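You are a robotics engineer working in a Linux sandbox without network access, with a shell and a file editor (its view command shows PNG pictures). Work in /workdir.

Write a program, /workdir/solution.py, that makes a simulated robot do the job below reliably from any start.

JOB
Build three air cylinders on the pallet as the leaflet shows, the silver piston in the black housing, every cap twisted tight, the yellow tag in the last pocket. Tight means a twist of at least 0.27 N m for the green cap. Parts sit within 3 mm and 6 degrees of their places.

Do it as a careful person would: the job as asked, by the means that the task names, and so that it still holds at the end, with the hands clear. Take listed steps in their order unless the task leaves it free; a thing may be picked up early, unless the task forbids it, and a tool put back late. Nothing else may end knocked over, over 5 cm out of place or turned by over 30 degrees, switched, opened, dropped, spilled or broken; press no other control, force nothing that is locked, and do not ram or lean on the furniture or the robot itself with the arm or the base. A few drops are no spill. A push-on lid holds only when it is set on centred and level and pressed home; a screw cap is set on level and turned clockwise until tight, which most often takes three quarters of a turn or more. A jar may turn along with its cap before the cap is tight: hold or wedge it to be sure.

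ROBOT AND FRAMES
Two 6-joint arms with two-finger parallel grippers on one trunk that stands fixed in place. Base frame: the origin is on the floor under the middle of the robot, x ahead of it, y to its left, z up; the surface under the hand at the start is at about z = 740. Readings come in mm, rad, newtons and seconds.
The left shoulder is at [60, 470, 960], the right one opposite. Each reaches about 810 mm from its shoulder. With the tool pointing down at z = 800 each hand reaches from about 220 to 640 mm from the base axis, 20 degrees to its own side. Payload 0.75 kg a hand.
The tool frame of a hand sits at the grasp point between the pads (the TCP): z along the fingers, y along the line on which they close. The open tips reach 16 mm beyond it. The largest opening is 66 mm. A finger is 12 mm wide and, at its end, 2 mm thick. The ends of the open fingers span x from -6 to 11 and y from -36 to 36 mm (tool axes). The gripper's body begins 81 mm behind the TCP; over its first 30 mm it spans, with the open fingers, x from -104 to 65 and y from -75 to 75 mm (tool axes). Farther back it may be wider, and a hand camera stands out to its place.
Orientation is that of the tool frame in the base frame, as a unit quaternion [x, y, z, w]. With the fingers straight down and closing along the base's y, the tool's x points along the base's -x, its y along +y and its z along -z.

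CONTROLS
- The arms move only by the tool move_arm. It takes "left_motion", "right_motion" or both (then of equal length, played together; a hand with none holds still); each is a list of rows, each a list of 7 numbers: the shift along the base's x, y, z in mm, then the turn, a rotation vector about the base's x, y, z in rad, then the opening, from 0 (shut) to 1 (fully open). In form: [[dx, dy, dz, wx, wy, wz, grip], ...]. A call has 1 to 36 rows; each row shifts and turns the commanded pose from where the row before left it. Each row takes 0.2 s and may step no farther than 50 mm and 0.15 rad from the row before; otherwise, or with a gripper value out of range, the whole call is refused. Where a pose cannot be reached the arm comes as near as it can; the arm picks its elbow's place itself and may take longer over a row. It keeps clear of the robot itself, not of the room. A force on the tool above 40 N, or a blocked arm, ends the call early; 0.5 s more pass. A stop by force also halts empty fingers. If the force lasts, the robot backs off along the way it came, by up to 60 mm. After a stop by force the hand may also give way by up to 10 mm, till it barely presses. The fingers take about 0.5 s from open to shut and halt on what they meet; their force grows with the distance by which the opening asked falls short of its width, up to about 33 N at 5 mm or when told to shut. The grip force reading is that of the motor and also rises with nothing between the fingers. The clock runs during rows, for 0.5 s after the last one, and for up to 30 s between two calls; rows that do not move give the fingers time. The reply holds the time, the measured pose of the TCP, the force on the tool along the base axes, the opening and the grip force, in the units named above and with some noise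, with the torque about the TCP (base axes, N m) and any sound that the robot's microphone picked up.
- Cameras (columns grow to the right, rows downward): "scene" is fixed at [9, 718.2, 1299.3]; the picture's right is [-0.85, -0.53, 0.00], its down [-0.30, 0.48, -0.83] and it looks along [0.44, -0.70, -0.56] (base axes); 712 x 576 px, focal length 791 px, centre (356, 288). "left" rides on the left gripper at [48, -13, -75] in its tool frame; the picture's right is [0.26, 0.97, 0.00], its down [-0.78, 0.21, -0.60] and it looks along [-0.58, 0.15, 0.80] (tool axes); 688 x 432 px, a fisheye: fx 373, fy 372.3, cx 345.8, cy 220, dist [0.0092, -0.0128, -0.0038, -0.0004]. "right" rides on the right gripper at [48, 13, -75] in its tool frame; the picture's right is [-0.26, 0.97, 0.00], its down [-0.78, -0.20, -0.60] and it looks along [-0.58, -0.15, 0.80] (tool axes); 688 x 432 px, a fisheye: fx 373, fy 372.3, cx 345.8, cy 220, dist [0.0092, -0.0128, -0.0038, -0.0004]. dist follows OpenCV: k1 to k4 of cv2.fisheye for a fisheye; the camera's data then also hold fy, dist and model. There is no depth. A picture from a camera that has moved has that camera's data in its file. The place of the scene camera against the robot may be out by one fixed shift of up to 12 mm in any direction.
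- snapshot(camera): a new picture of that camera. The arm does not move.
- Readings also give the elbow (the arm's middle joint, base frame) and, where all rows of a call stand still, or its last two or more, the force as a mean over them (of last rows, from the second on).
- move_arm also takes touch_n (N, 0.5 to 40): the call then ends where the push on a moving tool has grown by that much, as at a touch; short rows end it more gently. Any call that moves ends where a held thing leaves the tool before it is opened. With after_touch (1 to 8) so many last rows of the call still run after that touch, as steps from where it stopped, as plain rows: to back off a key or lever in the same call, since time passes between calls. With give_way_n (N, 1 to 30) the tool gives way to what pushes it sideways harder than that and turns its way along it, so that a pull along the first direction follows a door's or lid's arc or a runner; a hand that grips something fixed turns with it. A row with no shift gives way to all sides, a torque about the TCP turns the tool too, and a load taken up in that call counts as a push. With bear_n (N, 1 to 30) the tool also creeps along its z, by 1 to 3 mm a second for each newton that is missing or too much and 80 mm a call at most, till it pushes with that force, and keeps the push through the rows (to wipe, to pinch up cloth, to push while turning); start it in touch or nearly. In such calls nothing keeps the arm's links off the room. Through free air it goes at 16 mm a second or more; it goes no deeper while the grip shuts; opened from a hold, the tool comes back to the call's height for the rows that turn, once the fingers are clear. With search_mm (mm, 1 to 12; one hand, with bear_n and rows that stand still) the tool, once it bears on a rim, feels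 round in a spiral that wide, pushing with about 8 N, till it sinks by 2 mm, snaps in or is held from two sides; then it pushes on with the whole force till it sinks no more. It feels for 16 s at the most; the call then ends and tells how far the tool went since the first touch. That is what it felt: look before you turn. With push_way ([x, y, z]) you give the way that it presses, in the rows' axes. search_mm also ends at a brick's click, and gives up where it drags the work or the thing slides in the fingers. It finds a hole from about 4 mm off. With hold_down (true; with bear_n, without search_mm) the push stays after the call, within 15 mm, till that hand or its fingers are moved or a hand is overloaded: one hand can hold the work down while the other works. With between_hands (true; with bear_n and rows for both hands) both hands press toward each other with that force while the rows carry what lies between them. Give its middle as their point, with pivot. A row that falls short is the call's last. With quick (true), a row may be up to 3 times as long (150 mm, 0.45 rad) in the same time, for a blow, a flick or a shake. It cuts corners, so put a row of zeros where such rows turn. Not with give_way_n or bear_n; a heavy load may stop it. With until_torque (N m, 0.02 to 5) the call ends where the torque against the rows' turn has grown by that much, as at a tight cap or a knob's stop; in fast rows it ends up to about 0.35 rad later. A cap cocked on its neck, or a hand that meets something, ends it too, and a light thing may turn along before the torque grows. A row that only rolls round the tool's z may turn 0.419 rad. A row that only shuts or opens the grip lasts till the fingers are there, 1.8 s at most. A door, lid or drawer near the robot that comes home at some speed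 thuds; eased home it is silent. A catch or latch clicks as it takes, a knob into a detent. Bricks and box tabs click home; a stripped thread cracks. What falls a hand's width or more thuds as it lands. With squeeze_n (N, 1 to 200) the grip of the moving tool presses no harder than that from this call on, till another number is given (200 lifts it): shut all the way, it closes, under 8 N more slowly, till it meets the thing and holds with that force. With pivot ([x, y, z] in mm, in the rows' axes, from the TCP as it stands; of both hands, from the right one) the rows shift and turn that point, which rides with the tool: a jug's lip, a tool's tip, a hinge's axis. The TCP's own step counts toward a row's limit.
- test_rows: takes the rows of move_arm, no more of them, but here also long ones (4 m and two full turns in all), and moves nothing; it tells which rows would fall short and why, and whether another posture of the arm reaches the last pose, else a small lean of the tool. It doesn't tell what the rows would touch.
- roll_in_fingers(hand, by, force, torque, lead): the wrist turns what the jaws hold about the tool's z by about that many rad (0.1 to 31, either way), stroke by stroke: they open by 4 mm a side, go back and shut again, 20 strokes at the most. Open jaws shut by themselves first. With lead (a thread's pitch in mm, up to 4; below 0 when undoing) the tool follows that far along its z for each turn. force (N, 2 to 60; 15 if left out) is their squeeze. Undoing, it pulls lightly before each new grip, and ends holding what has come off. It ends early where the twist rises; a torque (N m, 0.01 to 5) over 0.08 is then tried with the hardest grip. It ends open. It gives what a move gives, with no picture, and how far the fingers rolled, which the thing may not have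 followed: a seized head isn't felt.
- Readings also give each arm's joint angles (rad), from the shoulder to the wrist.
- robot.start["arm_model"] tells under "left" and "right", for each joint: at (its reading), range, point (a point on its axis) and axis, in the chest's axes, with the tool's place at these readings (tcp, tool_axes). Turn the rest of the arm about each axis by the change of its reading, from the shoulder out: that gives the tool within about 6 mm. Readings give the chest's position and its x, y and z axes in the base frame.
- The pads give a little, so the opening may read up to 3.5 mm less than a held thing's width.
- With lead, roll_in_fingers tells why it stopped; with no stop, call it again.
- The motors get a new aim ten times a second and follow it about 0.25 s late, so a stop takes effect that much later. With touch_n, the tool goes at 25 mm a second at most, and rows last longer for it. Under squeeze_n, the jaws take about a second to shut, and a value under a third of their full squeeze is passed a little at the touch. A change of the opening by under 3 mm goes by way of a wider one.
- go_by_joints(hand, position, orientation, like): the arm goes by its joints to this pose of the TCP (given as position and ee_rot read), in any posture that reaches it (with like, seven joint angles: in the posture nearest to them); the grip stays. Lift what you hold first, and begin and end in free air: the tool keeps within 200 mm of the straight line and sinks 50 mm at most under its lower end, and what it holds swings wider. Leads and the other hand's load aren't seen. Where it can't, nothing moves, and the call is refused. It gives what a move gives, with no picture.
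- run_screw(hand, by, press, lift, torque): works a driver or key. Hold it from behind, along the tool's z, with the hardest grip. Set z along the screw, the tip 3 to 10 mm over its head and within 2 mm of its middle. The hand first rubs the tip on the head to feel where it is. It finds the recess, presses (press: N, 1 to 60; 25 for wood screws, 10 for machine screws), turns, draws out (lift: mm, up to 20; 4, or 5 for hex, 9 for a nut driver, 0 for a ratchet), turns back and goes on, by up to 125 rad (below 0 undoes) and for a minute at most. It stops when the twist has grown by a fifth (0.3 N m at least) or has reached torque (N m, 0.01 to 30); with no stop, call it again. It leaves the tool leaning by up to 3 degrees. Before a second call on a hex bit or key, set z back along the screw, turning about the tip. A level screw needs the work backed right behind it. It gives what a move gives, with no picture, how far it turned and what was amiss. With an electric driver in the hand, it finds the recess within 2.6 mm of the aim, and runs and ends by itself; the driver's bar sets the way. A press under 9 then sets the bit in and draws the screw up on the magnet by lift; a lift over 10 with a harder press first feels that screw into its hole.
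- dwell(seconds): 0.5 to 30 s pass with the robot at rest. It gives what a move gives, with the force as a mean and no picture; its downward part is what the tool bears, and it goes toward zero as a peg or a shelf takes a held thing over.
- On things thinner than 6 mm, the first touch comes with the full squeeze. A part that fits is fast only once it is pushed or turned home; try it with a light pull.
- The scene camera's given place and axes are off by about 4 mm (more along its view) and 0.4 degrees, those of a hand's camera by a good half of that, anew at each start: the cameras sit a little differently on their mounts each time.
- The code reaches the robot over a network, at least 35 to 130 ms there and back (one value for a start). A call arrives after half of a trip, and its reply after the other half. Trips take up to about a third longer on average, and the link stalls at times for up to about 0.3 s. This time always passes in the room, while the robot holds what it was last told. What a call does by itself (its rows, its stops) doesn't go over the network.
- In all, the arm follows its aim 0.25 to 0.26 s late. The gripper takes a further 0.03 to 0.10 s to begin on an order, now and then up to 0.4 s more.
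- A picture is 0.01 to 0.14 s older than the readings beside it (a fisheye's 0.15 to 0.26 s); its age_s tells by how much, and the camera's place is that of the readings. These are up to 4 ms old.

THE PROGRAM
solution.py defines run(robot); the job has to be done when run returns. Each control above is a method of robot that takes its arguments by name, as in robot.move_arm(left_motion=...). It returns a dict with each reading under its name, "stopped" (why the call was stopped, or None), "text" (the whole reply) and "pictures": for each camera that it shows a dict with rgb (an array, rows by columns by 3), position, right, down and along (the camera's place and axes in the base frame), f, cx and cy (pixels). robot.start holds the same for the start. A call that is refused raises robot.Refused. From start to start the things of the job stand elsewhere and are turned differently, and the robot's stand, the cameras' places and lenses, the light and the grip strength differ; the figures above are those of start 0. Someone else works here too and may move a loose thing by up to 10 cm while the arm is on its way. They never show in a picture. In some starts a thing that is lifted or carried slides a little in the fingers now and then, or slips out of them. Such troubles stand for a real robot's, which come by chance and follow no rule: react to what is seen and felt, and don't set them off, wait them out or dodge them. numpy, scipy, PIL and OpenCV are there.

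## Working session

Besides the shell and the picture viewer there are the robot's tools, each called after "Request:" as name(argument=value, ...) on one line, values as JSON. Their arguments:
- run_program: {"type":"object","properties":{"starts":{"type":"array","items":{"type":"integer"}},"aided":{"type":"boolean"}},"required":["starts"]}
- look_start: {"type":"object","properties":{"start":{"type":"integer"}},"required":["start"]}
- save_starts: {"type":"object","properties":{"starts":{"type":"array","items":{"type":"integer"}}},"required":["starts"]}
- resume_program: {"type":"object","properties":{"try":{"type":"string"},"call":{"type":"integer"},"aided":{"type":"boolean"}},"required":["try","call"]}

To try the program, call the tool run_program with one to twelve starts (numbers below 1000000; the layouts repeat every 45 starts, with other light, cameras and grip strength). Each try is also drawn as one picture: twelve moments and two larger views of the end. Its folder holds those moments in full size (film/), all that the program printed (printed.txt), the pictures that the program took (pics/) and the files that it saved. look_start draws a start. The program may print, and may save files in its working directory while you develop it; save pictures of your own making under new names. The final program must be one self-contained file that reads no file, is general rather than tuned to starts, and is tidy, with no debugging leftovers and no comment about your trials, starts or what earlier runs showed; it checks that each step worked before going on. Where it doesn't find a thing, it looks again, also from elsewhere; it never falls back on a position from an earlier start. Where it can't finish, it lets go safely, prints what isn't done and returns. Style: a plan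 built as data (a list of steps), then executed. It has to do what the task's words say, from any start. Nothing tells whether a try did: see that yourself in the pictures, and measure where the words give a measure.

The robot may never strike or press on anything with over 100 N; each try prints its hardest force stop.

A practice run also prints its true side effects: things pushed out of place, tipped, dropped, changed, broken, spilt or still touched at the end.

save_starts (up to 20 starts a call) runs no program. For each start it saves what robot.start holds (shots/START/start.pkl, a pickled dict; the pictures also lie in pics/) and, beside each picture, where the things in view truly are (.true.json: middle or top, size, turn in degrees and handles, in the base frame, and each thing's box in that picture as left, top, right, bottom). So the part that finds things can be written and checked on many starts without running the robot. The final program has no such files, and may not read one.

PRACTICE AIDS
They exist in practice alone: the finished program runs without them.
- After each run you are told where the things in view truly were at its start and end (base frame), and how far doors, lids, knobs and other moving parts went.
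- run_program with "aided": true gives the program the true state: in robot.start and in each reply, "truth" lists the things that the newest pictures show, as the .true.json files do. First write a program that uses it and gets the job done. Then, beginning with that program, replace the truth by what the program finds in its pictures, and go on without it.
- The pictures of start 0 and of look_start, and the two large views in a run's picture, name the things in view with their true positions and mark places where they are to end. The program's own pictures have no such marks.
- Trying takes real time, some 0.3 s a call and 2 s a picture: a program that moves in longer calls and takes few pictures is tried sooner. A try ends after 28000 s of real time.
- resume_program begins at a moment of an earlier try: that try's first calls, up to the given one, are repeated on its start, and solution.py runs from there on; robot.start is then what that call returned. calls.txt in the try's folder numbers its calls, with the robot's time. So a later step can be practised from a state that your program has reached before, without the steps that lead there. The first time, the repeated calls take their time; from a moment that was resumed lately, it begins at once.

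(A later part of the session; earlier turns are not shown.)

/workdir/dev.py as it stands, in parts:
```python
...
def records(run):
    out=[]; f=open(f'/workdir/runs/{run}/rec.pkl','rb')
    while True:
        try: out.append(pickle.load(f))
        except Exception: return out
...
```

Request:
run_program(starts=[34,18,13,21,24,28,30,3,8,10,20,44], aided=true)

```text
start 34: the program ran to its end; ended at 1108 s after 748 calls; force stops 0; side effects: none; picture: runs/044_start34/film.png
truly, at the start (base frame, mm): assembly pallet middle [435.0, 25.0, 757.0], turned -96.0 degrees; red housing middle [277.0, -11.0, 752.0], turned -105.0 degrees; black piston middle [329.0, -163.0, 764.0], turned -74.0 degrees; bronze spring middle [506.0, -105.0, 748.0], turned 90.0 degrees; black housing middle [282.0, -76.0, 752.0], turned 90.0 degrees; silver piston middle [537.0, -8.0, 750.0], turned 161.0 degrees; bronze spring middle [558.0, -39.0, 748.0], turned -112.0 degrees; silver housing middle [307.0, 79.0, 752.0], turned 173.0 degrees; black piston middle [533.0, -226.0, 744.0], turned 160.0 degrees; bronze spring middle [547.0, 138.0, 748.0], turned 60.0 degrees; yellow data tag middle [239.0, 79.0, 749.0], turned -87.0 degrees; green cap middle [334.0, 174.0, 765.0], turned -82.0 degrees; green cap middle [405.0, 184.0, 765.0], turned -82.0 degrees; green cap middle [477.0, 194.0, 765.0], turned -82.0 degrees; cap holder middle [405.0, 184.0, 752.0], turned -82.0 degrees; piston holder middle [389.0, -153.0, 750.0], turned -93.0 degrees
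truly, at the end (base frame, mm): assembly pallet middle [435.0, 25.0, 757.0], turned -97.0 degrees; red housing middle [477.0, 79.0, 783.0], turned 19.0 degrees; bronze spring middle [464.0, -38.0, 786.0], turned 92.0 degrees; black housing middle [463.0, -37.0, 783.0], turned 135.0 degrees; silver piston middle [463.0, -38.0, 784.0], turned 144.0 degrees; bronze spring middle [392.0, -30.0, 786.0], turned 38.0 degrees; silver housing middle [393.0, -31.0, 783.0], turned -99.0 degrees; black piston middle [392.0, -31.0, 784.0], turned -46.0 degrees; yellow data tag middle [406.0, 87.0, 780.0], turned -87.0 degrees; green cap middle [463.0, -37.0, 796.0], turned -112.0 degrees; green cap middle [477.0, 79.0, 796.0], turned -103.0 degrees; green cap middle [393.0, -31.0, 796.0], turned -98.0 degrees; red t-shirt middle [483.0, 368.0, 764.0]; cap holder middle [405.0, 184.0, 752.0], turned -82.0 degrees; piston holder middle [389.0, -153.0, 750.0], turned -93.0 degrees
the cap turns but does not take; trying again
the cap turns but does not take; trying again

start 18: the program ran to its end; ended at 1585 s after 910 calls; force stops 0; side effects: none; picture: runs/044_start18/film.png
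truly, at the start (base frame, mm): assembly pallet middle [430.0, -90.0, 757.0], turned -90.0 degrees; red housing middle [324.0, -71.0, 752.0], turned -172.0 degrees; black piston middle [245.0, -231.0, 764.0], turned -95.0 degrees; bronze spring middle [558.0, -282.0, 748.0], turned -38.0 degrees; black housing middle [267.0, -145.0, 752.0], turned -109.0 degrees; silver piston middle [279.0, -242.0, 764.0], turned 74.0 degrees; bronze spring middle [527.0, -15.0, 748.0], turned -152.0 degrees; silver housing middle [263.0, -16.0, 752.0], turned -90.0 degrees; black piston middle [519.0, -111.0, 750.0], turned -83.0 degrees; bronze spring middle [393.0, -314.0, 748.0], turned -150.0 degrees; yellow data tag middle [236.0, 83.0, 749.0], turned -114.0 degrees; green cap middle [362.0, 119.0, 765.0], turned -103.0 degrees; green cap middle [432.0, 102.0, 765.0], turned -103.0 degrees; green cap middle [502.0, 85.0, 765.0], turned -103.0 degrees; cap holder middle [432.0, 102.0, 752.0], turned -103.0 degrees; piston holder middle [375.0, -241.0, 750.0], turned -95.0 degrees
truly, at the end (base frame, mm): assembly pallet middle [430.0, -91.0, 757.0], turned -90.0 degrees; red housing middle [464.0, -31.0, 783.0], turned 112.0 degrees; black housing middle [314.0, -166.0, 760.0], turned -180.0 degrees; silver housing middle [394.0, -150.0, 783.0], turned -91.0 degrees; black piston middle [393.0, -151.0, 784.0], turned 6.0 degrees; bronze spring middle [392.0, -152.0, 786.0], turned -150.0 degrees; yellow data tag middle [236.0, 83.0, 749.0], turned -114.0 degrees; green cap middle [464.0, -31.0, 796.0], turned -80.0 degrees; green cap middle [314.0, -178.0, 760.0], turned -180.0 degrees; green cap middle [502.0, 85.0, 765.0], turned -103.0 degrees; piston holder middle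 [375.0, -241.0, 750.0], turned -95.0 degrees; red t-shirt middle [483.0, 268.0, 764.0]; cap holder middle [432.0, 102.0, 752.0], turned -103.0 degrees
the cap turns but does not take; trying again
the cap turns but does not take; trying again
the cap is not to be seen; trying again
the cap is not to be seen; trying again
the cap is not to be seen; trying again
the cap is not to be seen; trying again
the cap is not to be seen; trying again
the cap is not to be seen; trying again
the cap is not to be seen; trying again
tighten the cylinder (back right pocket): the cap is not to be seen
tighten the cylinder (back right pocket): no cylinder could be taken where one had been seen
tighten the cylinder (back right pocket): no cylinder could be taken where one had been seen
tighten the cylinder (back right pocket): no cylinder could be taken where one had been seen
tighten the cylinder (back right pocket): it has fallen apart
clear the green cap (back right pocket): no green cap could be taken where one had been seen
fit the black housing (back right pocket): no black housing could be taken where one had been seen
fit the black housing (back right pocket): no black housing could be taken where one had been seen
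fit the black housing (back right pocket): no black housing could be taken where one had been seen
fit the black housing (back right pocket): no black housing could be taken where one had been seen
fit the black housing (back right pocket): no black housing could be taken where one had been seen
fit the black housing (back right pocket): no black housing could be taken where one had been seen
fit the black housing (back right pocket): no black housing could be taken where one had been seen
fit the black housing (back right pocket): no black housing could be taken where one had been seen
not done: fit the black housing (back right pocket)
not done: refit the silver piston (back right pocket)
not done: refit the spring (back right pocket)
not done: fit the green cap (back right pocket)
not done: tighten the cylinder (back right pocket)
not done: fit the green cap (front right pocket)
not done: tighten the cylinder (front right pocket)
not done: fit the yellow tag (front left pocket)

start 13: the program ran to its end; ended at 698 s after 427 calls; force stops 0; side effects: none; picture: runs/044_start13/film.png
truly, at the start (base frame, mm): assembly pallet middle [458.0, -65.0, 757.0], turned -91.0 degrees; red housing middle [310.0, -33.0, 752.0], turned -87.0 degrees; black piston middle [411.0, -259.0, 750.0], turned 67.0 degrees; bronze spring middle [553.0, -33.0, 748.0], turned -55.0 degrees; black housing middle [242.0, -41.0, 752.0], turned -5.0 degrees; silver piston middle [365.0, -157.0, 750.0], turned -135.0 degrees; bronze spring middle [475.0, -249.0, 748.0], turned 25.0 degrees; silver housing middle [298.0, 46.0, 752.0], turned 102.0 degrees; black piston middle [312.0, -195.0, 764.0], turned -90.0 degrees; bronze spring middle [342.0, -233.0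, 748.0], turned 149.0 degrees; yellow data tag middle [287.0, 180.0, 749.0], turned -86.0 degrees; green cap middle [409.0, 72.0, 765.0], turned -92.0 degrees; green cap middle [481.0, 69.0, 765.0], turned -92.0 degrees; green cap middle [553.0, 66.0, 765.0], turned -92.0 degrees; piston holder middle [390.0, -195.0, 750.0], turned -90.0 degrees; cap holder middle [481.0, 69.0, 752.0], turned -92.0 degrees
truly, at the end (base frame, mm): assembly pallet middle [458.0, -65.0, 757.0], turned -91.0 degrees; red housing middle [493.0, -7.0, 783.0], turned -42.0 degrees; bronze spring middle [332.0, -589.0, 748.0], turned -130.0 degrees; black housing middle [491.0, -125.0, 783.0], turned 100.0 degrees; silver piston middle [492.0, -126.0, 784.0], turned -134.0 degrees; silver housing middle [421.0, -125.0, 783.0], turned 101.0 degrees; black piston middle [421.0, -125.0, 784.0], turned -91.0 degrees; bronze spring middle [491.0, -126.0, 786.0], turned 149.0 degrees; yellow data tag middle [287.0, 180.0, 749.0], turned -86.0 degrees; green cap middle [409.0, 72.0, 765.0], turned -92.0 degrees; green cap middle [481.0, 69.0, 765.0], turned -92.0 degrees; green cap middle [553.0, 66.0, 765.0], turned -92.0 degrees; red t-shirt middle [483.0, 318.0, 764.0]; piston holder middle [390.0, -195.0, 750.0], turned -90.0 degrees
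fit the silver housing (front right pocket): no silver housing could be taken where one had been seen
fit the spring (front right pocket): the right arm was stopped: stopped in row 7 (right hand): the held thing left the tool; the commanded pose is now the measured one
fit the spring (front right pocket): no spring could be taken where one had been seen
fit the spring (front right pocket): no spring could be taken where one had been seen
fit the spring (front right pocket): no spring could be taken where one had been seen
fit the spring (front right pocket): no spring could be taken where one had been seen
fit the spring (front right pocket): no spring could be taken where one had been seen
fit the spring (front right pocket): no spring could be taken where one had been seen
fit the spring (front right pocket): no spring could be taken where one had been seen
not done: fit the spring (front right pocket)
not done: fit the green cap (back left pocket)
not done: tighten the cylinder (back left pocket)
not done: fit the green cap (back right pocket)
not done: tighten the cylinder (back right pocket)
not done: fit the green cap (front right pocket)
not done: tighten the cylinder (front right pocket)
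not done: fit the yellow tag (front left pocket)

start 21: the program ran to its end; ended at 1058 s after 670 calls; force stops 0; side effects: none; picture: runs/044_start21/film.png
truly, at the start (base frame, mm): assembly pallet middle [432.0, 12.0, 757.0], turned -93.0 degrees; red housing middle [318.0, 35.0, 752.0], turned 65.0 degrees; black piston middle [342.0, -187.0, 750.0], turned 23.0 degrees; bronze spring middle [553.0, -98.0, 748.0], turned 77.0 degrees; black housing middle [305.0, -42.0, 752.0], turned -94.0 degrees; silver piston middle [310.0, -97.0, 750.0], turned 10.0 degrees; bronze spring middle [405.0, -110.0, 748.0], turned 118.0 degrees; silver housing middle [238.0, 50.0, 752.0], turned -71.0 degrees; black piston middle [448.0, -121.0, 764.0], turned -70.0 degrees; bronze spring middle [564.0, -3.0, 748.0], turned 0.0 degrees; yellow data tag middle [271.0, 196.0, 749.0], turned -119.0 degrees; green cap middle [389.0, 205.0, 765.0], turned -93.0 degrees; green cap middle [461.0, 201.0, 765.0], turned -93.0 degrees; green cap middle [533.0, 198.0, 765.0], turned -93.0 degrees; piston holder middle [390.0, -145.0, 750.0], turned -90.0 degrees; cap holder middle [461.0, 201.0, 752.0], turned -93.0 degrees
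truly, at the end (base frame, mm): assembly pallet middle [430.0, 9.0, 757.0], turned -92.0 degrees; red housing middle [466.0, 67.0, 783.0], turned 80.0 degrees; silver housing middle [392.0, -48.0, 783.0], turned -70.0 degrees; bronze spring middle [392.0, -49.0, 786.0], turned 60.0 degrees; yellow data tag middle [397.0, 70.0, 780.0], turned -119.0 degrees; green cap middle [462.0, -51.0, 796.0], turned -161.0 degrees; green cap middle [392.0, -48.0, 796.0], turned 171.0 degrees; green cap middle [466.0, 67.0, 796.0], turned 174.0 degrees; red t-shirt middle [483.0, 368.0, 764.0]; cap holder middle [461.0, 201.0, 752.0], turned -93.0 degrees; piston holder middle [390.0, -145.0, 750.0], turned -90.0 degrees
the cap turns but does not take; trying again

start 24: the program ran to its end; ended at 904 s after 578 calls; force stops 0; side effects: none; picture: runs/044_start24/film.png
truly, at the start (base frame, mm): assembly pallet middle [500.0, 62.0, 757.0], turned -88.0 degrees; red housing middle [388.0, 89.0, 752.0], turned -85.0 degrees; black piston middle [363.0, -16.0, 750.0], turned -32.0 degrees; bronze spring middle [517.0, -94.0, 762.0], turned -180.0 degrees; black housing middle [300.0, 42.0, 752.0], turned -76.0 degrees; silver piston middle [600.0, 53.0, 750.0], turned -132.0 degrees; bronze spring middle [349.0, -60.0, 762.0], turned -176.0 degrees; silver housing middle [293.0, 141.0, 752.0], turned -66.0 degrees; black piston middle [529.0, -141.0, 750.0], turned 12.0 degrees; bronze spring middle [430.0, -84.0, 762.0], turned 177.0 degrees; yellow data tag middle [407.0, 309.0, 749.0], turned -91.0 degrees; green cap middle [417.0, 211.0, 765.0], turned -84.0 degrees; green cap middle [489.0, 219.0, 765.0], turned -84.0 degrees; green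 cap middle [560.0, 227.0, 765.0], turned -84.0 degrees; piston holder middle [437.0, -80.0, 750.0], turned -90.0 degrees; cap holder middle [489.0, 219.0, 752.0], turned -84.0 degrees
truly, at the end (base frame, mm): assembly pallet middle [499.0, 64.0, 757.0], turned -88.0 degrees; red housing middle [531.0, 125.0, 783.0], turned -161.0 degrees; black piston middle [532.0, 126.0, 784.0], turned -43.0 degrees; black housing middle [536.0, 6.0, 783.0], turned 26.0 degrees; bronze spring middle [532.0, 125.0, 786.0], turned 150.0 degrees; silver housing middle [466.0, 4.0, 783.0], turned -159.0 degrees; yellow data tag middle [463.0, 122.0, 780.0], turned -91.0 degrees; green cap middle [466.0, 4.0, 796.0], turned -59.0 degrees; green cap middle [531.0, 125.0, 796.0], turned -175.0 degrees; green cap middle [536.0, 6.0, 796.0], turned 154.0 degrees; red t-shirt middle [533.0, 418.0, 764.0]; cap holder middle [488.0, 219.0, 752.0], turned -84.0 degrees; piston holder middle [437.0, -80.0, 750.0], turned -90.0 degrees

start 28: the program ran to its end; ended at 1005 s after 653 calls; force stops 0; side effects: none; picture: runs/044_start28/film.png
truly, at the start (base frame, mm): assembly pallet middle [380.0, 60.0, 757.0], turned -90.0 degrees; red housing middle [236.0, 61.0, 752.0], turned 69.0 degrees; black piston middle [230.0, -111.0, 764.0], turned -24.0 degrees; bronze spring middle [510.0, -131.0, 748.0], turned 77.0 degrees; black housing middle [208.0, -9.0, 752.0], turned -85.0 degrees; silver piston middle [473.0, 53.0, 750.0], turned 87.0 degrees; bronze spring middle [342.0, -56.0, 748.0], turned -39.0 degrees; silver housing middle [275.0, -25.0, 752.0], turned -91.0 degrees; black piston middle [289.0, 143.0, 750.0], turned -174.0 degrees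; bronze spring middle [289.0, -139.0, 748.0], turned 16.0 degrees; yellow data tag middle [240.0, 294.0, 749.0], turned -55.0 degrees; green cap middle [303.0, 198.0, 765.0], turned -90.0 degrees; green cap middle [375.0, 199.0, 765.0], turned -90.0 degrees; green cap middle [447.0, 199.0, 765.0], turned -90.0 degrees; cap holder middle [375.0, 199.0, 752.0], turned -90.0 degrees; piston holder middle [329.0, -105.0, 750.0], turned -91.0 degrees
truly, at the end (base frame, mm): assembly pallet middle [379.0, 61.0, 757.0], turned -90.0 degrees; red housing middle [415.0, 121.0, 783.0], turned 83.0 degrees; silver housing middle [345.0, 1.0, 783.0], turned -37.0 degrees; yellow data tag middle [344.0, 121.0, 780.0], turned -55.0 degrees; green cap middle [345.0, 1.0, 796.0], turned -147.0 degrees; green cap middle [415.0, 121.0, 796.0], turned 77.0 degrees; green cap middle [414.0, 2.0, 796.0], turned -57.0 degrees; red t-shirt middle [433.0, 418.0, 764.0]; cap holder middle [375.0, 199.0, 752.0], turned -90.0 degrees; piston holder middle [329.0, -105.0, 750.0], turned -91.0 degrees; white breadboard middle [510.0, -623.0, 746.0], turned -90.0 degrees
fit the silver housing (front right pocket): no silver housing could be taken where one had been seen
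the cap turns but does not take; trying again

start 30: the program ran to its end; ended at 1234 s after 833 calls; force stops 0; side effects: none; picture: runs/044_start30/film.png
truly, at the start (base frame, mm): assembly pallet middle [480.0, -40.0, 757.0], turned -90.0 degrees; red housing middle [331.0, -73.0, 752.0], turned 31.0 degrees; black piston middle [461.0, -150.0, 750.0], turned 177.0 degrees; bronze spring middle [355.0, -131.0, 748.0], turned -89.0 degrees; black housing middle [588.0, -45.0, 752.0], turned -5.0 degrees; silver piston middle [625.0, -256.0, 750.0], turned 105.0 degrees; bronze spring middle [485.0, -247.0, 748.0], turned -65.0 degrees; silver housing middle [345.0, 27.0, 752.0], turned -73.0 degrees; black piston middle [575.0, 54.0, 750.0], turned 12.0 degrees; bronze spring middle [573.0, -248.0, 748.0], turned 157.0 degrees; yellow data tag middle [300.0, 146.0, 749.0], turned -118.0 degrees; green cap middle [421.0, 163.0, 765.0], turned -93.0 degrees; green cap middle [493.0, 159.0, 765.0], turned -93.0 degrees; green cap middle [565.0, 156.0, 765.0], turned -93.0 degrees; piston holder middle [440.0, -195.0, 750.0], turned -90.0 degrees; cap holder middle [493.0, 159.0, 752.0], turned -93.0 degrees
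truly, at the end (base frame, mm): assembly pallet middle [481.0, -38.0, 757.0], turned -89.0 degrees; red housing middle [514.0, 22.0, 783.0], turned 33.0 degrees; black piston middle [448.0, -99.0, 784.0], turned 177.0 degrees; bronze spring middle [513.0, 21.0, 786.0], turned -29.0 degrees; black housing middle [518.0, -97.0, 783.0], turned 37.0 degrees; silver housing middle [448.0, -98.0, 783.0], turned 124.0 degrees; black piston middle [514.0, 22.0, 784.0], turned 67.0 degrees; yellow data tag middle [444.0, 21.0, 780.0], turned -12.0 degrees; green cap middle [514.0, 22.0, 796.0], turned 153.0 degrees; green cap middle [518.0, -97.0, 796.0], turned -83.0 degrees; green cap middle [448.0, -98.0, 796.0], turned 155.0 degrees; red t-shirt middle [533.0, 318.0, 764.0]; piston holder middle [440.0, -195.0, 750.0], turned -90.0 degrees; cap holder middle [493.0, 159.0, 752.0], turned -93.0 degrees
fit the black housing (back right pocket): the black housing does not sit in its place
fit the black housing (back right pocket): the black housing is no longer under the hand
fit the black housing (back right pocket): the black housing is no longer under the hand
the cap turns but does not take; trying again
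the cap turns but does not take; trying again

start 3: the program ran to its end; ended at 1109 s after 725 calls; force stops 0; side effects: none; picture: runs/044_start3/film.png
truly, at the start (base frame, mm): assembly pallet middle [421.0, -45.0, 757.0], turned -86.0 degrees; red housing middle [435.0, 192.0, 752.0], turned 164.0 degrees; black piston middle [320.0, -123.0, 750.0], turned -121.0 degrees; bronze spring middle [536.0, -201.0, 748.0], turned -22.0 degrees; black housing middle [257.0, -130.0, 752.0], turned -91.0 degrees; silver piston middle [492.0, -259.0, 750.0], turned -138.0 degrees; bronze spring middle [518.0, 13.0, 748.0], turned -26.0 degrees; silver housing middle [274.0, -51.0, 752.0], turned 124.0 degrees; black piston middle [447.0, -202.0, 764.0], turned 53.0 degrees; bronze spring middle [542.0, -62.0, 748.0], turned -1.0 degrees; yellow data tag middle [244.0, 49.0, 749.0], turned -125.0 degrees; green cap middle [359.0, 100.0, 765.0], turned -93.0 degrees; green cap middle [431.0, 96.0, 765.0], turned -93.0 degrees; green cap middle [503.0, 93.0, 765.0], turned -93.0 degrees; piston holder middle [374.0, -209.0, 750.0], turned -96.0 degrees; cap holder middle [431.0, 96.0, 752.0], turned -93.0 degrees
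truly, at the end (base frame, mm): assembly pallet middle [420.0, -45.0, 757.0], turned -85.0 degrees; red housing middle [450.0, 17.0, 783.0], turned 57.0 degrees; black piston middle [451.0, 16.0, 784.0], turned -169.0 degrees; bronze spring middle [460.0, -101.0, 786.0], turned 84.0 degrees; black housing middle [461.0, -100.0, 783.0], turned -91.0 degrees; silver piston middle [462.0, -100.0, 784.0], turned -103.0 degrees; silver housing middle [392.0, -107.0, 783.0], turned 123.0 degrees; bronze spring middle [452.0, 16.0, 786.0], turned 27.0 degrees; yellow data tag middle [381.0, 12.0, 780.0], turned -125.0 degrees; green cap middle [461.0, -100.0, 796.0], turned 136.0 degrees; green cap middle [450.0, 17.0, 796.0], turned 178.0 degrees; green cap middle [392.0, -107.0, 796.0], turned -13.0 degrees; red t-shirt middle [483.0, 318.0, 764.0]; piston holder middle [374.0, -209.0, 750.0], turned -96.0 degrees; cap holder middle [431.0, 96.0, 752.0], turned -92.0 degrees
the cap turns but does not take; trying again
the cap turns but does not take; trying again

start 8: the program ran to its end; ended at 1118 s after 756 calls; force stops 0; side effects: none; picture: runs/044_start8/film.png
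truly, at the start (base frame, mm): assembly pallet middle [450.0, 113.0, 757.0], turned -92.0 degrees; red housing middle [302.0, 123.0, 752.0], turned -100.0 degrees; black piston middle [290.0, -29.0, 750.0], turned 46.0 degrees; bronze spring middle [564.0, -56.0, 748.0], turned 10.0 degrees; black housing middle [238.0, 47.0, 752.0], turned -74.0 degrees; silver piston middle [512.0, -3.0, 750.0], turned -25.0 degrees; bronze spring middle [340.0, 186.0, 748.0], turned -157.0 degrees; silver housing middle [228.0, 149.0, 752.0], turned -78.0 degrees; black piston middle [442.0, -43.0, 764.0], turned -48.0 degrees; bronze spring middle [342.0, 51.0, 748.0], turned -101.0 degrees; yellow data tag middle [267.0, 267.0, 749.0], turned -84.0 degrees; green cap middle [396.0, 275.0, 765.0], turned -73.0 degrees; green cap middle [465.0, 295.0, 765.0], turned -73.0 degrees; green cap middle [534.0, 316.0, 765.0], turned -73.0 degrees; cap holder middle [465.0, 295.0, 752.0], turned -73.0 degrees; red t-shirt middle [483.0, 468.0, 764.0]
truly, at the end (base frame, mm): assembly pallet middle [453.0, 109.0, 757.0], turned -91.0 degrees; red housing middle [489.0, 167.0, 783.0], turned -99.0 degrees; bronze spring middle [417.0, 52.0, 786.0], turned 36.0 degrees; black housing middle [486.0, 49.0, 783.0], turned 121.0 degrees; bronze spring middle [485.0, 49.0, 786.0], turned 85.0 degrees; silver housing middle [417.0, 50.0, 783.0], turned -69.0 degrees; black piston middle [417.0, 50.0, 784.0], turned -38.0 degrees; yellow data tag middle [419.0, 169.0, 780.0], turned -86.0 degrees; green cap middle [489.0, 167.0, 796.0], turned 179.0 degrees; green cap middle [486.0, 49.0, 796.0], turned 119.0 degrees; green cap middle [417.0, 50.0, 796.0], turned -82.0 degrees; red t-shirt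 middle [483.0, 468.0, 764.0]; cap holder middle [464.0, 296.0, 752.0], turned -73.0 degrees; white breadboard middle [560.0, -573.0, 746.0], turned -90.0 degrees; piston holder middle [363.0, -68.0, 750.0], turned -89.0 degrees
the cap turns but does not take; trying again
fit the yellow tag (front left pocket): the yellow tag is no longer under the hand
fit the yellow tag (front left pocket): no yellow tag could be taken where one had been seen

start 10: the program ran to its end; ended at 1181 s after 803 calls; force stops 0; side effects: none; picture: runs/044_start10/film.png
truly, at the start (base frame, mm): assembly pallet middle [430.0, 60.0, 757.0], turned -90.0 degrees; red housing middle [301.0, 56.0, 752.0], turned -77.0 degrees; black piston middle [272.0, -162.0, 750.0], turned -167.0 degrees; bronze spring middle [564.0, -79.0, 747.0], turned -7.0 degrees; black housing middle [287.0, -24.0, 752.0], turned 118.0 degrees; silver piston middle [469.0, -113.0, 764.0], turned 19.0 degrees; bronze spring middle [559.0, -146.0, 748.0], turned 47.0 degrees; silver housing middle [297.0, 124.0, 752.0], turned 37.0 degrees; black piston middle [525.0, 12.0, 750.0], turned -127.0 degrees; bronze spring middle [571.0, 105.0, 748.0], turned -84.0 degrees; yellow data tag middle [236.0, 254.0, 749.0], turned -80.0 degrees; green cap middle [340.0, 198.0, 765.0], turned -89.0 degrees; green cap middle [412.0, 199.0, 765.0], turned -89.0 degrees; green cap middle [484.0, 201.0, 765.0], turned -89.0 degrees; piston holder middle [373.0, -122.0, 750.0], turned -88.0 degrees; cap holder middle [412.0, 199.0, 752.0], turned -89.0 degrees
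truly, at the end (base frame, mm): assembly pallet middle [431.0, 60.0, 757.0], turned -91.0 degrees; red housing middle [467.0, 118.0, 783.0], turned -79.0 degrees; black piston middle [468.0, 117.0, 784.0], turned -62.0 degrees; black housing middle [465.0, -1.0, 783.0], turned 12.0 degrees; silver housing middle [394.0, 1.0, 783.0], turned 108.0 degrees; yellow data tag middle [397.0, 119.0, 780.0], turned -79.0 degrees; green cap middle [467.0, 118.0, 796.0], turned 8.0 degrees; green cap middle [465.0, -1.0, 796.0], turned 165.0 degrees; green cap middle [394.0, 1.0, 796.0], turned -171.0 degrees; red t-shirt middle [483.0, 418.0, 764.0]; cap holder middle [412.0, 199.0, 752.0], turned -89.0 degrees; piston holder middle [373.0, -122.0, 750.0], turned -88.0 degrees; white breadboard middle [560.0, -623.0, 746.0], turned -90.0 degrees
fit the silver housing (front right pocket): the silver housing is no longer under the hand
fit the silver housing (front right pocket): no silver housing could be taken where one had been seen
the cap turns but does not take; trying again
the cap turns but does not take; trying again
the cap turns but does not take; trying again

start 20: the program ran to its end; ended at 991 s after 640 calls; force stops 0; side effects: none; picture: runs/044_start20/film.png
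truly, at the start (base frame, mm): assembly pallet middle [410.0, 81.0, 757.0], turned -91.0 degrees; red housing middle [272.0, 64.0, 752.0], turned -115.0 degrees; black piston middle [331.0, -51.0, 750.0], turned 28.0 degrees; bronze spring middle [517.0, 15.0, 748.0], turned 83.0 degrees; black housing middle [279.0, -7.0, 752.0], turned -82.0 degrees; silver piston middle [545.0, 111.0, 750.0], turned 156.0 degrees; bronze spring middle [568.0, -49.0, 748.0], turned -116.0 degrees; silver housing middle [292.0, 151.0, 752.0], turned -95.0 degrees; black piston middle [451.0, -166.0, 747.0], turned -131.0 degrees; bronze spring middle [526.0, -134.0, 748.0], turned -55.0 degrees; yellow data tag middle [252.0, 224.0, 749.0], turned -108.0 degrees; green cap middle [362.0, 242.0, 765.0], turned -78.0 degrees; green cap middle [432.0, 256.0, 765.0], turned -78.0 degrees; green cap middle [503.0, 271.0, 765.0], turned -78.0 degrees; piston holder middle [363.0, -102.0, 750.0], turned -89.0 degrees; cap holder middle [432.0, 256.0, 752.0], turned -78.0 degrees
truly, at the end (base frame, mm): assembly pallet middle [410.0, 81.0, 757.0], turned -91.0 degrees; red housing middle [447.0, 140.0, 783.0], turned -113.0 degrees; black housing middle [444.0, 22.0, 783.0], turned -84.0 degrees; silver housing middle [374.0, 23.0, 783.0], turned -96.0 degrees; yellow data tag middle [377.0, 141.0, 780.0], turned -106.0 degrees; green cap middle [447.0, 140.0, 796.0], turned -112.0 degrees; green cap middle [444.0, 22.0, 796.0], turned 106.0 degrees; green cap middle [374.0, 23.0, 796.0], turned -146.0 degrees; red t-shirt middle [483.0, 418.0, 764.0]; cap holder middle [432.0, 256.0, 752.0], turned -78.0 degrees; piston holder middle [363.0, -102.0, 750.0], turned -89.0 degrees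; white breadboard middle [560.0, -623.0, 746.0], turned -90.0 degrees

start 44: the program ran to its end; ended at 992 s after 634 calls; force stops 0; side effects: none; picture: runs/044_start44/film.png
truly, at the start (base frame, mm): assembly pallet middle [380.0, 60.0, 757.0], turned -90.0 degrees; red housing middle [237.0, -7.0, 752.0], turned -77.0 degrees; black piston middle [463.0, -155.0, 747.0], turned 7.0 degrees; bronze spring middle [474.0, 67.0, 748.0], turned -138.0 degrees; black housing middle [503.0, -11.0, 752.0], turned 157.0 degrees; silver piston middle [391.0, -59.0, 750.0], turned 9.0 degrees; bronze spring middle [509.0, 99.0, 748.0], turned -98.0 degrees; silver housing middle [264.0, 123.0, 752.0], turned -97.0 degrees; black piston middle [336.0, -154.0, 750.0], turned 98.0 degrees; bronze spring middle [507.0, -94.0, 748.0], turned 54.0 degrees; yellow data tag middle [497.0, 206.0, 749.0], turned 11.0 degrees; green cap middle [214.0, 216.0, 765.0], turned -75.0 degrees; green cap middle [283.0, 234.0, 765.0], turned -75.0 degrees; green cap middle [353.0, 253.0, 765.0], turned -75.0 degrees; piston holder middle [340.0, -95.0, 750.0], turned -90.0 degrees; cap holder middle [283.0, 234.0, 752.0], turned -75.0 degrees
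truly, at the end (base frame, mm): assembly pallet middle [380.0, 59.0, 757.0], turned -91.0 degrees; red housing middle [415.0, 118.0, 783.0], turned -80.0 degrees; silver housing middle [343.0, 0.0, 783.0], turned -97.0 degrees; yellow data tag middle [345.0, 119.0, 780.0], turned 11.0 degrees; green cap middle [343.0, 0.0, 796.0], turned -97.0 degrees; green cap middle [413.0, -1.0, 796.0], turned 169.0 degrees; green cap middle [415.0, 118.0, 796.0], turned -80.0 degrees; red t-shirt middle [433.0, 418.0, 764.0]; cap holder middle [283.0, 234.0, 752.0], turned -75.0 degrees; piston holder middle [340.0, -95.0, 750.0], turned -90.0 degrees; white breadboard middle [510.0, -623.0, 746.0], turned -90.0 degrees
fit the black piston (front right pocket): no black piston could be taken where one had been seen
```

```bash
cd /workdir; awk '/tighten the cylinder \(back right/{p=1} p' runs/044_start18/log.txt | cut -c1-200 | head -75
```

```text
===== tighten the cylinder (back right pocket) call 444 sim 653 real 1488
444 plan cylinder 1.8 right [-0.  0. -0.  0.] None
 sight cylinder 0.71 [ 464.9  -154.37  785.4 ] [ 0.81 -2.44  0.  ] 0 black housing [465, -150, 783] y-110.0 t0 | silver piston [465, -151, 784] y78.0 t0 | bronze spring [465, -151, 786] y-62.0 t0 | gr
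  capped 0.71 70 76 [-0.94  0.77  1.86 -0.62  4.44  0.  ] THETA 0 dz 16 tilt 0 4 housing yaw -110.0
  refine 70 76 [-0.46  0.84  1.84  0.    0.    0.  ] [ 464.44 -153.53  787.24]
  capped 0.69 69 76 [-0.48 -0.4  -0.19 -0.34  4.32 -0.  ] THETA 0 dz 16 tilt 0 4 housing yaw -110.0
  refine 69 76 [-0.01 -0.36 -0.21  0.    0.    0.  ] [ 464.43 -153.89  787.04]
452  pick error [-0.66 -0.07 -1.04] opening 55.9
453  shut 38.7 [ 3.12 -0.01 25.55]
459  side 59 74 [ 2.02  0.12  7.    1.24  0.13 -0.  ]
461  side 63 74 [-0.49  0.39  0.45  0.65 -0.23 -0.  ]
464  side error [-0.15  0.31  0.25] proud 1.6
  capped 0.73 73 76 [-0.29  0.2  -0.06  0.41  0.07  0.  ] THETA -1 dz 13 tilt 0 0 housing yaw -117.0
  capped 0.71 67 76 [-0.02  0.14  0.13  0.62 -0.02 -0.  ] THETA -1 dz 12 tilt 0 0 housing yaw -117.0
475  regrip error [-0.01  0.4  -1.  ]
  capped 0.72 64 76 [-0.16  0.11 -0.15  0.79  0.06  0.  ] THETA -1 dz 13 tilt 0 0 housing yaw -117.0
481  regrip error [ 0.09  0.45 -0.5 ]
482  shut 39.0
484  rubbed [0.28 1.01 0.82] [ 7.2 10.7  5. ]
  peek THETA -1 dz 13 tilt 1 1 housing yaw -117.0
519  TWIST 28 30 21 24 32 41 28 33 36 32 31 47 45 43 34 36 39 11 17 -7 0 5 3 4 4 3 7 0 0 3 3 3 2 3 free 0.18 
519 RETRY the cap turns but does not take
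  capped 0.07 2 76 [ 0.64  0.22 -0.28 -0.51  1.49 -0.  ] THETA 46 dz 9 tilt 47 47 housing yaw -135.0
524 RETRY the cap is not to be seen
  capped 0.11 6 76 [-6.81 -3.91  0.01  1.23 -2.34 -0.01] THETA 47 dz 8 tilt 47 47 housing yaw -134.0
529 RETRY the cap is not to be seen
  capped 0.11 9 76 [-6.85 -3.22 -0.67  0.01 -1.42 -0.  ] THETA 47 dz 9 tilt 47 47 housing yaw -134.0
534 RETRY the cap is not to be seen
  capped 0.12 8 76 [-7.42 -3.3   0.79  1.41 -2.35  0.  ] THETA 47 dz 9 tilt 47 47 housing yaw -134.0
539 RETRY the cap is not to be seen
  capped 0.11 11 76 [-8.39 -4.01 -1.65 -0.06  0.81 -0.  ] THETA 47 dz 8 tilt 47 47 housing yaw -134.0
544 RETRY the cap is not to be seen
  capped 0.13 9 76 [-7.58 -3.13  0.86  0.58 -1.09 -0.01] THETA 47 dz 8 tilt 47 47 housing yaw -134.0
549 RETRY the cap is not to be seen
  capped 0.10 10 76 [-8.22 -3.49 -1.37 -0.16  0.84 -0.  ] THETA 47 dz 9 tilt 47 47 housing yaw -134.0
554 RETRY the cap is not to be seen
  capped 0.11 11 76 [-7.32 -3.64 -1.51  1.   -1.24 -0.01] THETA 47 dz 9 tilt 47 47 housing yaw -134.0
559 RETRY the cap is not to be seen
  capped 0.10 9 76 [-6.11 -3.45 -1.09  0.42  0.17 -0.01] THETA 47 dz 9 tilt 47 47 housing yaw -134.0
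564 RETRY the cap is not to be seen
568 SETBACK the cap is not to be seen
  SLID cylinder 11 61 [ 7.6  -0.55  6.01 -1.7  -0.54 -1.7 ] [19.28 -1.11 15.89]
572  set down [-0.    0.12 -3.5 ] tilt 34 [-5.   6.6  4.9]
===== tighten the cylinder (back right pocket) call 577 sim 822 real 1851
577 plan cylinder 1.4 right [165.   0. 165.   0.] None
 sight cylinder 0.01 [232.92 -79.83 754.4 ] [-12.19 -12.19  -0.  ] 0 black housing [238, -77, 760] y149.0 t90 | silver piston [237, -79, 758] y-54.0 t95 | bronze spring [236, -81, 759] y-31.0 t90 | gr
loose 
  cylinder [236.43 -80.84 759.9 ] tilt 90 0.43
601 SETBACK no cylinder could be taken where one had been seen
===== tighten the cylinder (back right pocket) call 601 sim 864 real 1920
601 plan cylinder 29.5 right [ 60. -40.  90. -40.] [ 312. -168.  740.]
 sight cylinder 0.02 [234.81 -84.91 754.4 ] [-1.62 -4.06 -5.5 ] 0 black housing [238, -77, 760] y149.0 t90 | silver piston [237, -79, 758] y-54.0 t95 | bronze spring [236, -81, 759] y-31.0 t90 | green
 sight cylinder 0.23 [237.24 -82.47 759.9 ] [ 0.81 -1.62  0.  ] 90 black housing [238, -77, 760] y149.0 t90 | silver piston [237, -79, 758] y-54.0 t95 | bronze spring [236, -81, 759] y-31.0 t90 | gree
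loose 
  cylinder [236.78 -80.57 759.9 ] tilt 90 0.41
625 SETBACK no cylinder could be taken where one had been seen
===== tighten the cylinder (back right pocket) call 625 sim 912 real 1995
625 plan cylinder 31.3 left [ 60. -40.  90. -40.] [ 312. -168.  740.]
 sight cylinder 0.04 [234.34 -86.26 754.4 ] [-2.44 -5.69 -5.5 ] 0 black housing [238, -77, 760] y149.0 t90 | silver piston [237, -79, 758] y-54.0 t95 | bronze spring [236, -81, 759] y-31.0 t90 | green
 sight cylinder 0.17 [235.97 -83.82 759.9 ] [-0.81 -3.25  0.  ] 90 black housing [238, -77, 760] y149.0 t90 | silver piston [237, -79, 758] y-54.0 t95 | bronze spring [236, -81, 759] y-31.0 t90 | gree
loose 
  cylinder [235.77 -81.49 759.9 ] tilt 90 0.21
649 SETBACK no cylinder could be taken where one had been seen
===== tighten the cylinder (back right pocket) call 649 sim 961 real 2070
loose 
  black housing [239.58 -79.3  759.9 ] tilt 90 0.59 
  green cap [502.1   81.47 765.  ] tilt 0 0.83 
  green cap [487.81 -34.57 779.  ] tilt 180 0.42 
  silver piston [ 524.15 -277.49  743.  ] tilt 118 0.32
671 SETBACK it has fallen apart
===== clear the green cap (back right pocket) call 671 sim 998 real 2151
671 plan green cap 34.9 left [ 180.  -40. -120.   60.] [240.   3. 740.]
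 sight green cap 0.06 [474.81 -37.82 779.  ] [-13.    -3.25   0.  ] 0 red housing [464, -31, 783] y112.0 t0 | black piston [464, -32, 784] y38.0 t0
 sight green cap 0.21 [474.81 -37.82 779.  ] [-13.    -3.25   0.  ] 180 red housing [464, -31, 783] y112.0 t0 | black piston [464, -32, 784] y38.0 t0
loose 
```

```bash
cd /workdir; for r in runs/044_*; do echo "## $r"; grep -E "TWIST" $r/log.txt | cut -c1-210 | awk '{ m=0; for(i=3;i<=NF;i++){ if ($i+0>m && $i ~ /^[0-9]+$/) m=$i+0}; if (m>17) print}'; done | sed 's/free /f/'; grep -B12 -A12 "held thing left" runs/044_start13/log.txt | cut -c1-200
```

```text
## runs/044_start10
479  TWIST 3 5 6 5 7 7 7 9 7 16 17 25 25 32 28 52 f0.03 
604  TWIST 2 4 4 5 -0 2 6 7 2 2 5 5 4 -0 8 6 3 1 3 5 8 7 41 39 32 4 1 5 4 4 0 2 3 5 f0.03 
641  TWIST 7 1 4 3 8 8 6 6 6 9 6 14 11 15 30 33 32 35 50 f0.06 
750  TWIST 2 2 5 2 -0 2 -1 5 2 2 4 10 8 6 4 3 5 4 9 11 17 22 23 23 32 29 42 59 f0.02 
## runs/044_start13
## runs/044_start18
384  TWIST 3 2 5 4 7 2 3 7 6 3 4 5 -3 6 7 8 10 6 13 10 4 7 11 17 18 24 26 25 28 34 35 32 f0.03 
519  TWIST 28 30 21 24 32 41 28 33 36 32 31 47 45 43 34 36 39 11 17 -7 0 5 3 4 4 3 7 0 0 3 3 3 2 3 f0.18 
## runs/044_start20
350  TWIST 5 -1 -2 -2 0 2 3 6 10 15 13 21 23 28 31 36 30 44 f-0.00 
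465  TWIST 3 -2 -2 3 4 0 1 -2 3 5 2 1 6 6 7 5 7 6 6 7 12 15 21 25 26 28 46 f0.02 
586  TWIST 2 5 0 3 5 3 4 4 -2 0 2 3 5 2 2 2 2 3 5 5 7 11 19 18 24 23 30 26 32 47 f0.03 
## runs/044_start21
338  TWIST 1 -2 2 4 1 2 7 5 4 4 6 4 7 2 6 9 15 14 22 25 30 27 35 40 55 f0.01 
504  TWIST 14 13 14 17 18 12 15 18 19 17 29 33 40 30 36 41 38 f0.06 
617  TWIST 12 9 7 9 8 3 6 1 8 14 12 25 27 26 29 30 29 39 59 f0.08 
## runs/044_start24
320  TWIST -1 4 2 10 3 9 10 9 7 5 7 11 14 16 25 24 32 26 34 51 f0.04 
426  TWIST 9 11 6 9 8 7 10 12 17 20 28 25 31 41 39 53 f0.08 
531  TWIST 1 -1 4 1 5 8 5 6 7 9 7 4 8 14 16 21 24 27 32 27 32 47 f0.03 
## runs/044_start28
346  TWIST 4 5 3 7 5 3 3 4 8 11 17 20 26 26 32 47 f0.04 
451  TWIST 4 0 6 4 4 6 7 6 10 12 21 23 29 32 37 55 f0.04 
602  TWIST 7 9 13 16 25 30 33 31 54 f0.05 
## runs/044_start3
344  TWIST 0 9 6 7 3 6 1 8 1 11 17 20 25 30 27 50 f0.06 
492  TWIST 6 8 5 5 7 4 4 1 9 12 16 24 24 26 28 27 38 46 54 f0.05 
675  TWIST 4 8 3 4 8 4 1 5 7 17 17 22 22 32 31 35 30 28 33 41 f0.03 
## runs/044_start30
393  TWIST 6 3 5 3 7 1 2 6 7 11 15 22 27 23 28 33 41 61 f0.04 
531  TWIST 9 11 8 11 12 12 10 10 19 20 22 27 31 35 38 35 33 54 f0.11 
652  TWIST 3 11 11 9 4 -1 4 7 6 18 2 4 4 -3 1 1 4 1 1 7 1 6 8 2 4 2 1 3 0 3 8 12 13 8 f0.07 
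709  TWIST 4 8 -1 4 3 12 20 10 13 2 3 2 3 4 0 2 10 0 -4 3 3 3 0 3 4 3 5 3 0 1 4 5 0 2 f0.04 
778  TWIST 4 2 2 5 1 0 2 -0 -0 1 1 1 2 1 6 5 9 6 9 9 2 5 9 18 22 24 24 29 33 38 69 f0.02 
## runs/044_start34
348  TWIST 3 9 8 2 5 3 5 7 9 11 16 21 22 28 31 27 23 34 49 f0.04 
579  TWIST 5 1 3 10 12 17 19 15 25 30 30 39 49 f0.06 
692  TWIST 5 7 9 7 7 6 7 3 8 13 16 15 24 22 27 30 26 41 52 f0.07 
## runs/044_start44
378  TWIST 9 6 3 6 7 6 3 6 11 11 14 17 25 27 28 26 48 57 f0.06 
481  TWIST 8 9 7 6 7 8 6 5 11 14 18 21 25 27 29 42 55 f0.07 
582  TWIST 9 6 2 7 3 2 7 -0 9 11 16 18 23 26 27 31 33 47 f0.04 
## runs/044_start8
358  TWIST 3 1 5 -2 2 0 8 1 -2 3 3 5 2 -1 4 5 8 4 1 1 2 8 4 4 10 8 3 5 4 8 10 15 16 21 27 33 43 56 f0.01 
491  TWIST 2 9 8 5 6 8 2 3 9 12 15 23 27 31 31 38 27 45 52 f0.07 
678  TWIST 1 4 5 5 3 1 4 7 7 10 15 19 20 25 24 40 45 55 f0.04 
  sunk [-0.46 -0.17 -1.37] [-0.7 -0.8  2.9] lean -1
233  check spring None 0.42 95 173 [ 0.23  1.26  0.59  1.79 -1.39 -0.  ] 1.00 black housing [491, -125, 783] y100.0 t0 | silver piston [492, -126, 784] y-134.0 t0 | bronze spring [491, -126, 786] y149
235  check spring (51, 51) 0.48 110 171 [-1.65 -0.47  0.38 -1.59  2.45 -0.  ] 1.00 black housing [491, -125, 783] y100.0 t0 | silver piston [492, -126, 784] y-134.0 t0 | bronze spring [491, -126, 786]
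RESULT True black housing [491, -125, 783] y100.0 t0 | silver piston [492, -126, 784] y-134.0 t0 | bronze spring [491, -126, 786] y149.0 t0
===== fit the spring (front right pocket) call 235 sim 401 real 1003
235 plan spring 14.3 right [60. 20. 90. 20.] None
 sight spring 0.66 [551.06 -31.5  748.5 ] [-0.32  0.    0.  ] 0 bronze spring [553, -33, 748] y-55.0 t0
  refine 63 74 [-0.13 -0.11 -0.    0.02  0.01 -7.37] [550.93 -31.62 748.5 ]
  refine 71 100 [ 0.14  0.3   0.05  0.02  0.   -5.56] [551.07 -31.32 748.55]
242  pick error [0.14 0.4  2.54] opening 25.4
247  pick error [1.95 2.24 5.36]
248  shut 12.6 [16.5   0.06 30.55]
250 SETBACK the right arm was stopped: stopped in row 7 (right hand): the held thing left the tool; the commanded pose is now the measured one
loose
===== fit the spring (front right pocket) call 272 sim 459 real 1122
loose
294 SETBACK no spring could be taken where one had been seen
===== fit the spring (front right pocket) call 294 sim 492 real 1186
loose
316 SETBACK no spring could be taken where one had been seen
===== fit the spring (front right pocket) call 316 sim 523 real 1243
loose
338 SETBACK no spring could be taken where one had been seen
===== fit the spring (front right pocket) call 338 sim 557 real 1296
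loose
```

```bash
cd /workdir; grep -B8 -A5 "504  TWIST" runs/044_start21/log.txt | cut -c1-170; cat mont.py; cat > t22.py <<'EOF'
import dev,cv2,numpy as np,sys
def pic(run,n):
    R=dev.records(run)
    for i in range(n,n+5):
        r=R[i][2]
        if R[i][0]=='snapshot':
            p=list(r['pictures'].values())[0]; return cv2.imdecode(p['rgb'],1)[...,::-1]
ims=[cv2.resize(pic(r,n)[150:400,170:520],None,fx=2,fy=2,interpolation=cv2.INTER_CUBIC) for r,n in(('044_start18',484),('044_start18',350),('044_start18',460),('044_start18',522))]
cv2.imwrite('v/a.png',np.vstack([np.hstack(ims[:2]),np.hstack(ims[2:])]))
EOF
grep "rubbed" runs/044_start18/log.txt; python t22.py
```

```text
  capped 0.73 71 76 [-1.    0.42  0.27  0.82  0.23  0.  ] THETA 6 dz 13 tilt 2 2 housing yaw -87.0
  capped 0.71 65 76 [-0.82  0.54  0.58  1.3   0.75  0.  ] THETA 6 dz 13 tilt 1 1 housing yaw -87.0
479  regrip error [ 0.03  1.35 -0.06]
  capped 0.72 68 76 [-0.9   0.45  0.26  2.02  0.75 -0.  ] THETA 6 dz 13 tilt 1 1 housing yaw -87.0
483  regrip error [-0.24  0.51 -0.07]
484  shut 39.1
486  rubbed [0.11 0.53 2.03] [ 7.6 12.7  5.9]
  peek THETA 6 dz 13 tilt 2 2 housing yaw -87.0
504  TWIST 14 13 14 17 18 12 15 18 19 17 29 33 40 30 36 41 38 free 0.06 
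  capped 0.72 69 76 [-0.65 -0.14  0.9   2.02  0.33 -0.  ] THETA 67 dz 12 tilt 1 1 housing yaw -87.0
  capped 0.67 69 76 [ 0.12 -0.34  0.14  1.56 -0.44  0.  ] THETA 67 dz 13 tilt 1 1 housing yaw -87.0
517  regrip error [-2.06 -1.53 -3.39]
  capped 0.62 59 67 [-0.55 -0.22  0.36  1.89  0.16 -0.  ] THETA 67 dz 12 tilt 1 1 housing yaw -87.0
521  regrip error [ 0.91  1.02 -0.  ]
import sys,cv2,numpy as np
def mont(files,out,cols=3,scale=1.0,labels=None):
    ims=[]
    for i,f in enumerate(files):
        im=cv2.imread(f) if isinstance(f,str) else f.copy()
        if scale!=1: im=cv2.resize(im,None,fx=scale,fy=scale,interpolation=cv2.INTER_AREA if scale<1 else cv2.INTER_CUBIC)
        if labels: cv2.putText(im,str(labels[i]),(5,18),0,0.6,(0,255,255),2)
        ims.append(im)
    h=max(i.shape[0] for i in ims); w=max(i.shape[1] for i in ims)
    rows=(len(ims)+cols-1)//cols
    M=np.zeros((rows*h,cols*w,3),np.uint8)
    for i,im in enumerate(ims):
        M[i//cols*h:i//cols*h+im.shape[0],i%cols*w:i%cols*w+im.shape[1]]=im
    cv2.imwrite(out,M)
def crop(f,cx,cy,r,k=5,gain=1.0,gamma=1.0):
    im=cv2.imread(f) if isinstance(f,str) else f
    im=cv2.copyMakeBorder(im,r,r,r,r,cv2.BORDER_CONSTANT)[int(cy):int(cy)+2*r,int(cx):int(cx)+2*r]
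    im=cv2.resize(im,None,fx=k,fy=k,interpolation=cv2.INTER_CUBIC)
    return np.clip(255*(im/255*gain)**gamma,0,255).astype(np.uint8)
295  rubbed [2.4  1.23 0.69] [4.1 6.6 0.7]
351  rubbed [0.21 1.3  1.27] [ 8.8 12.3  5.5]
484  rubbed [0.28 1.01 0.82] [ 7.2 10.7  5. ]
```

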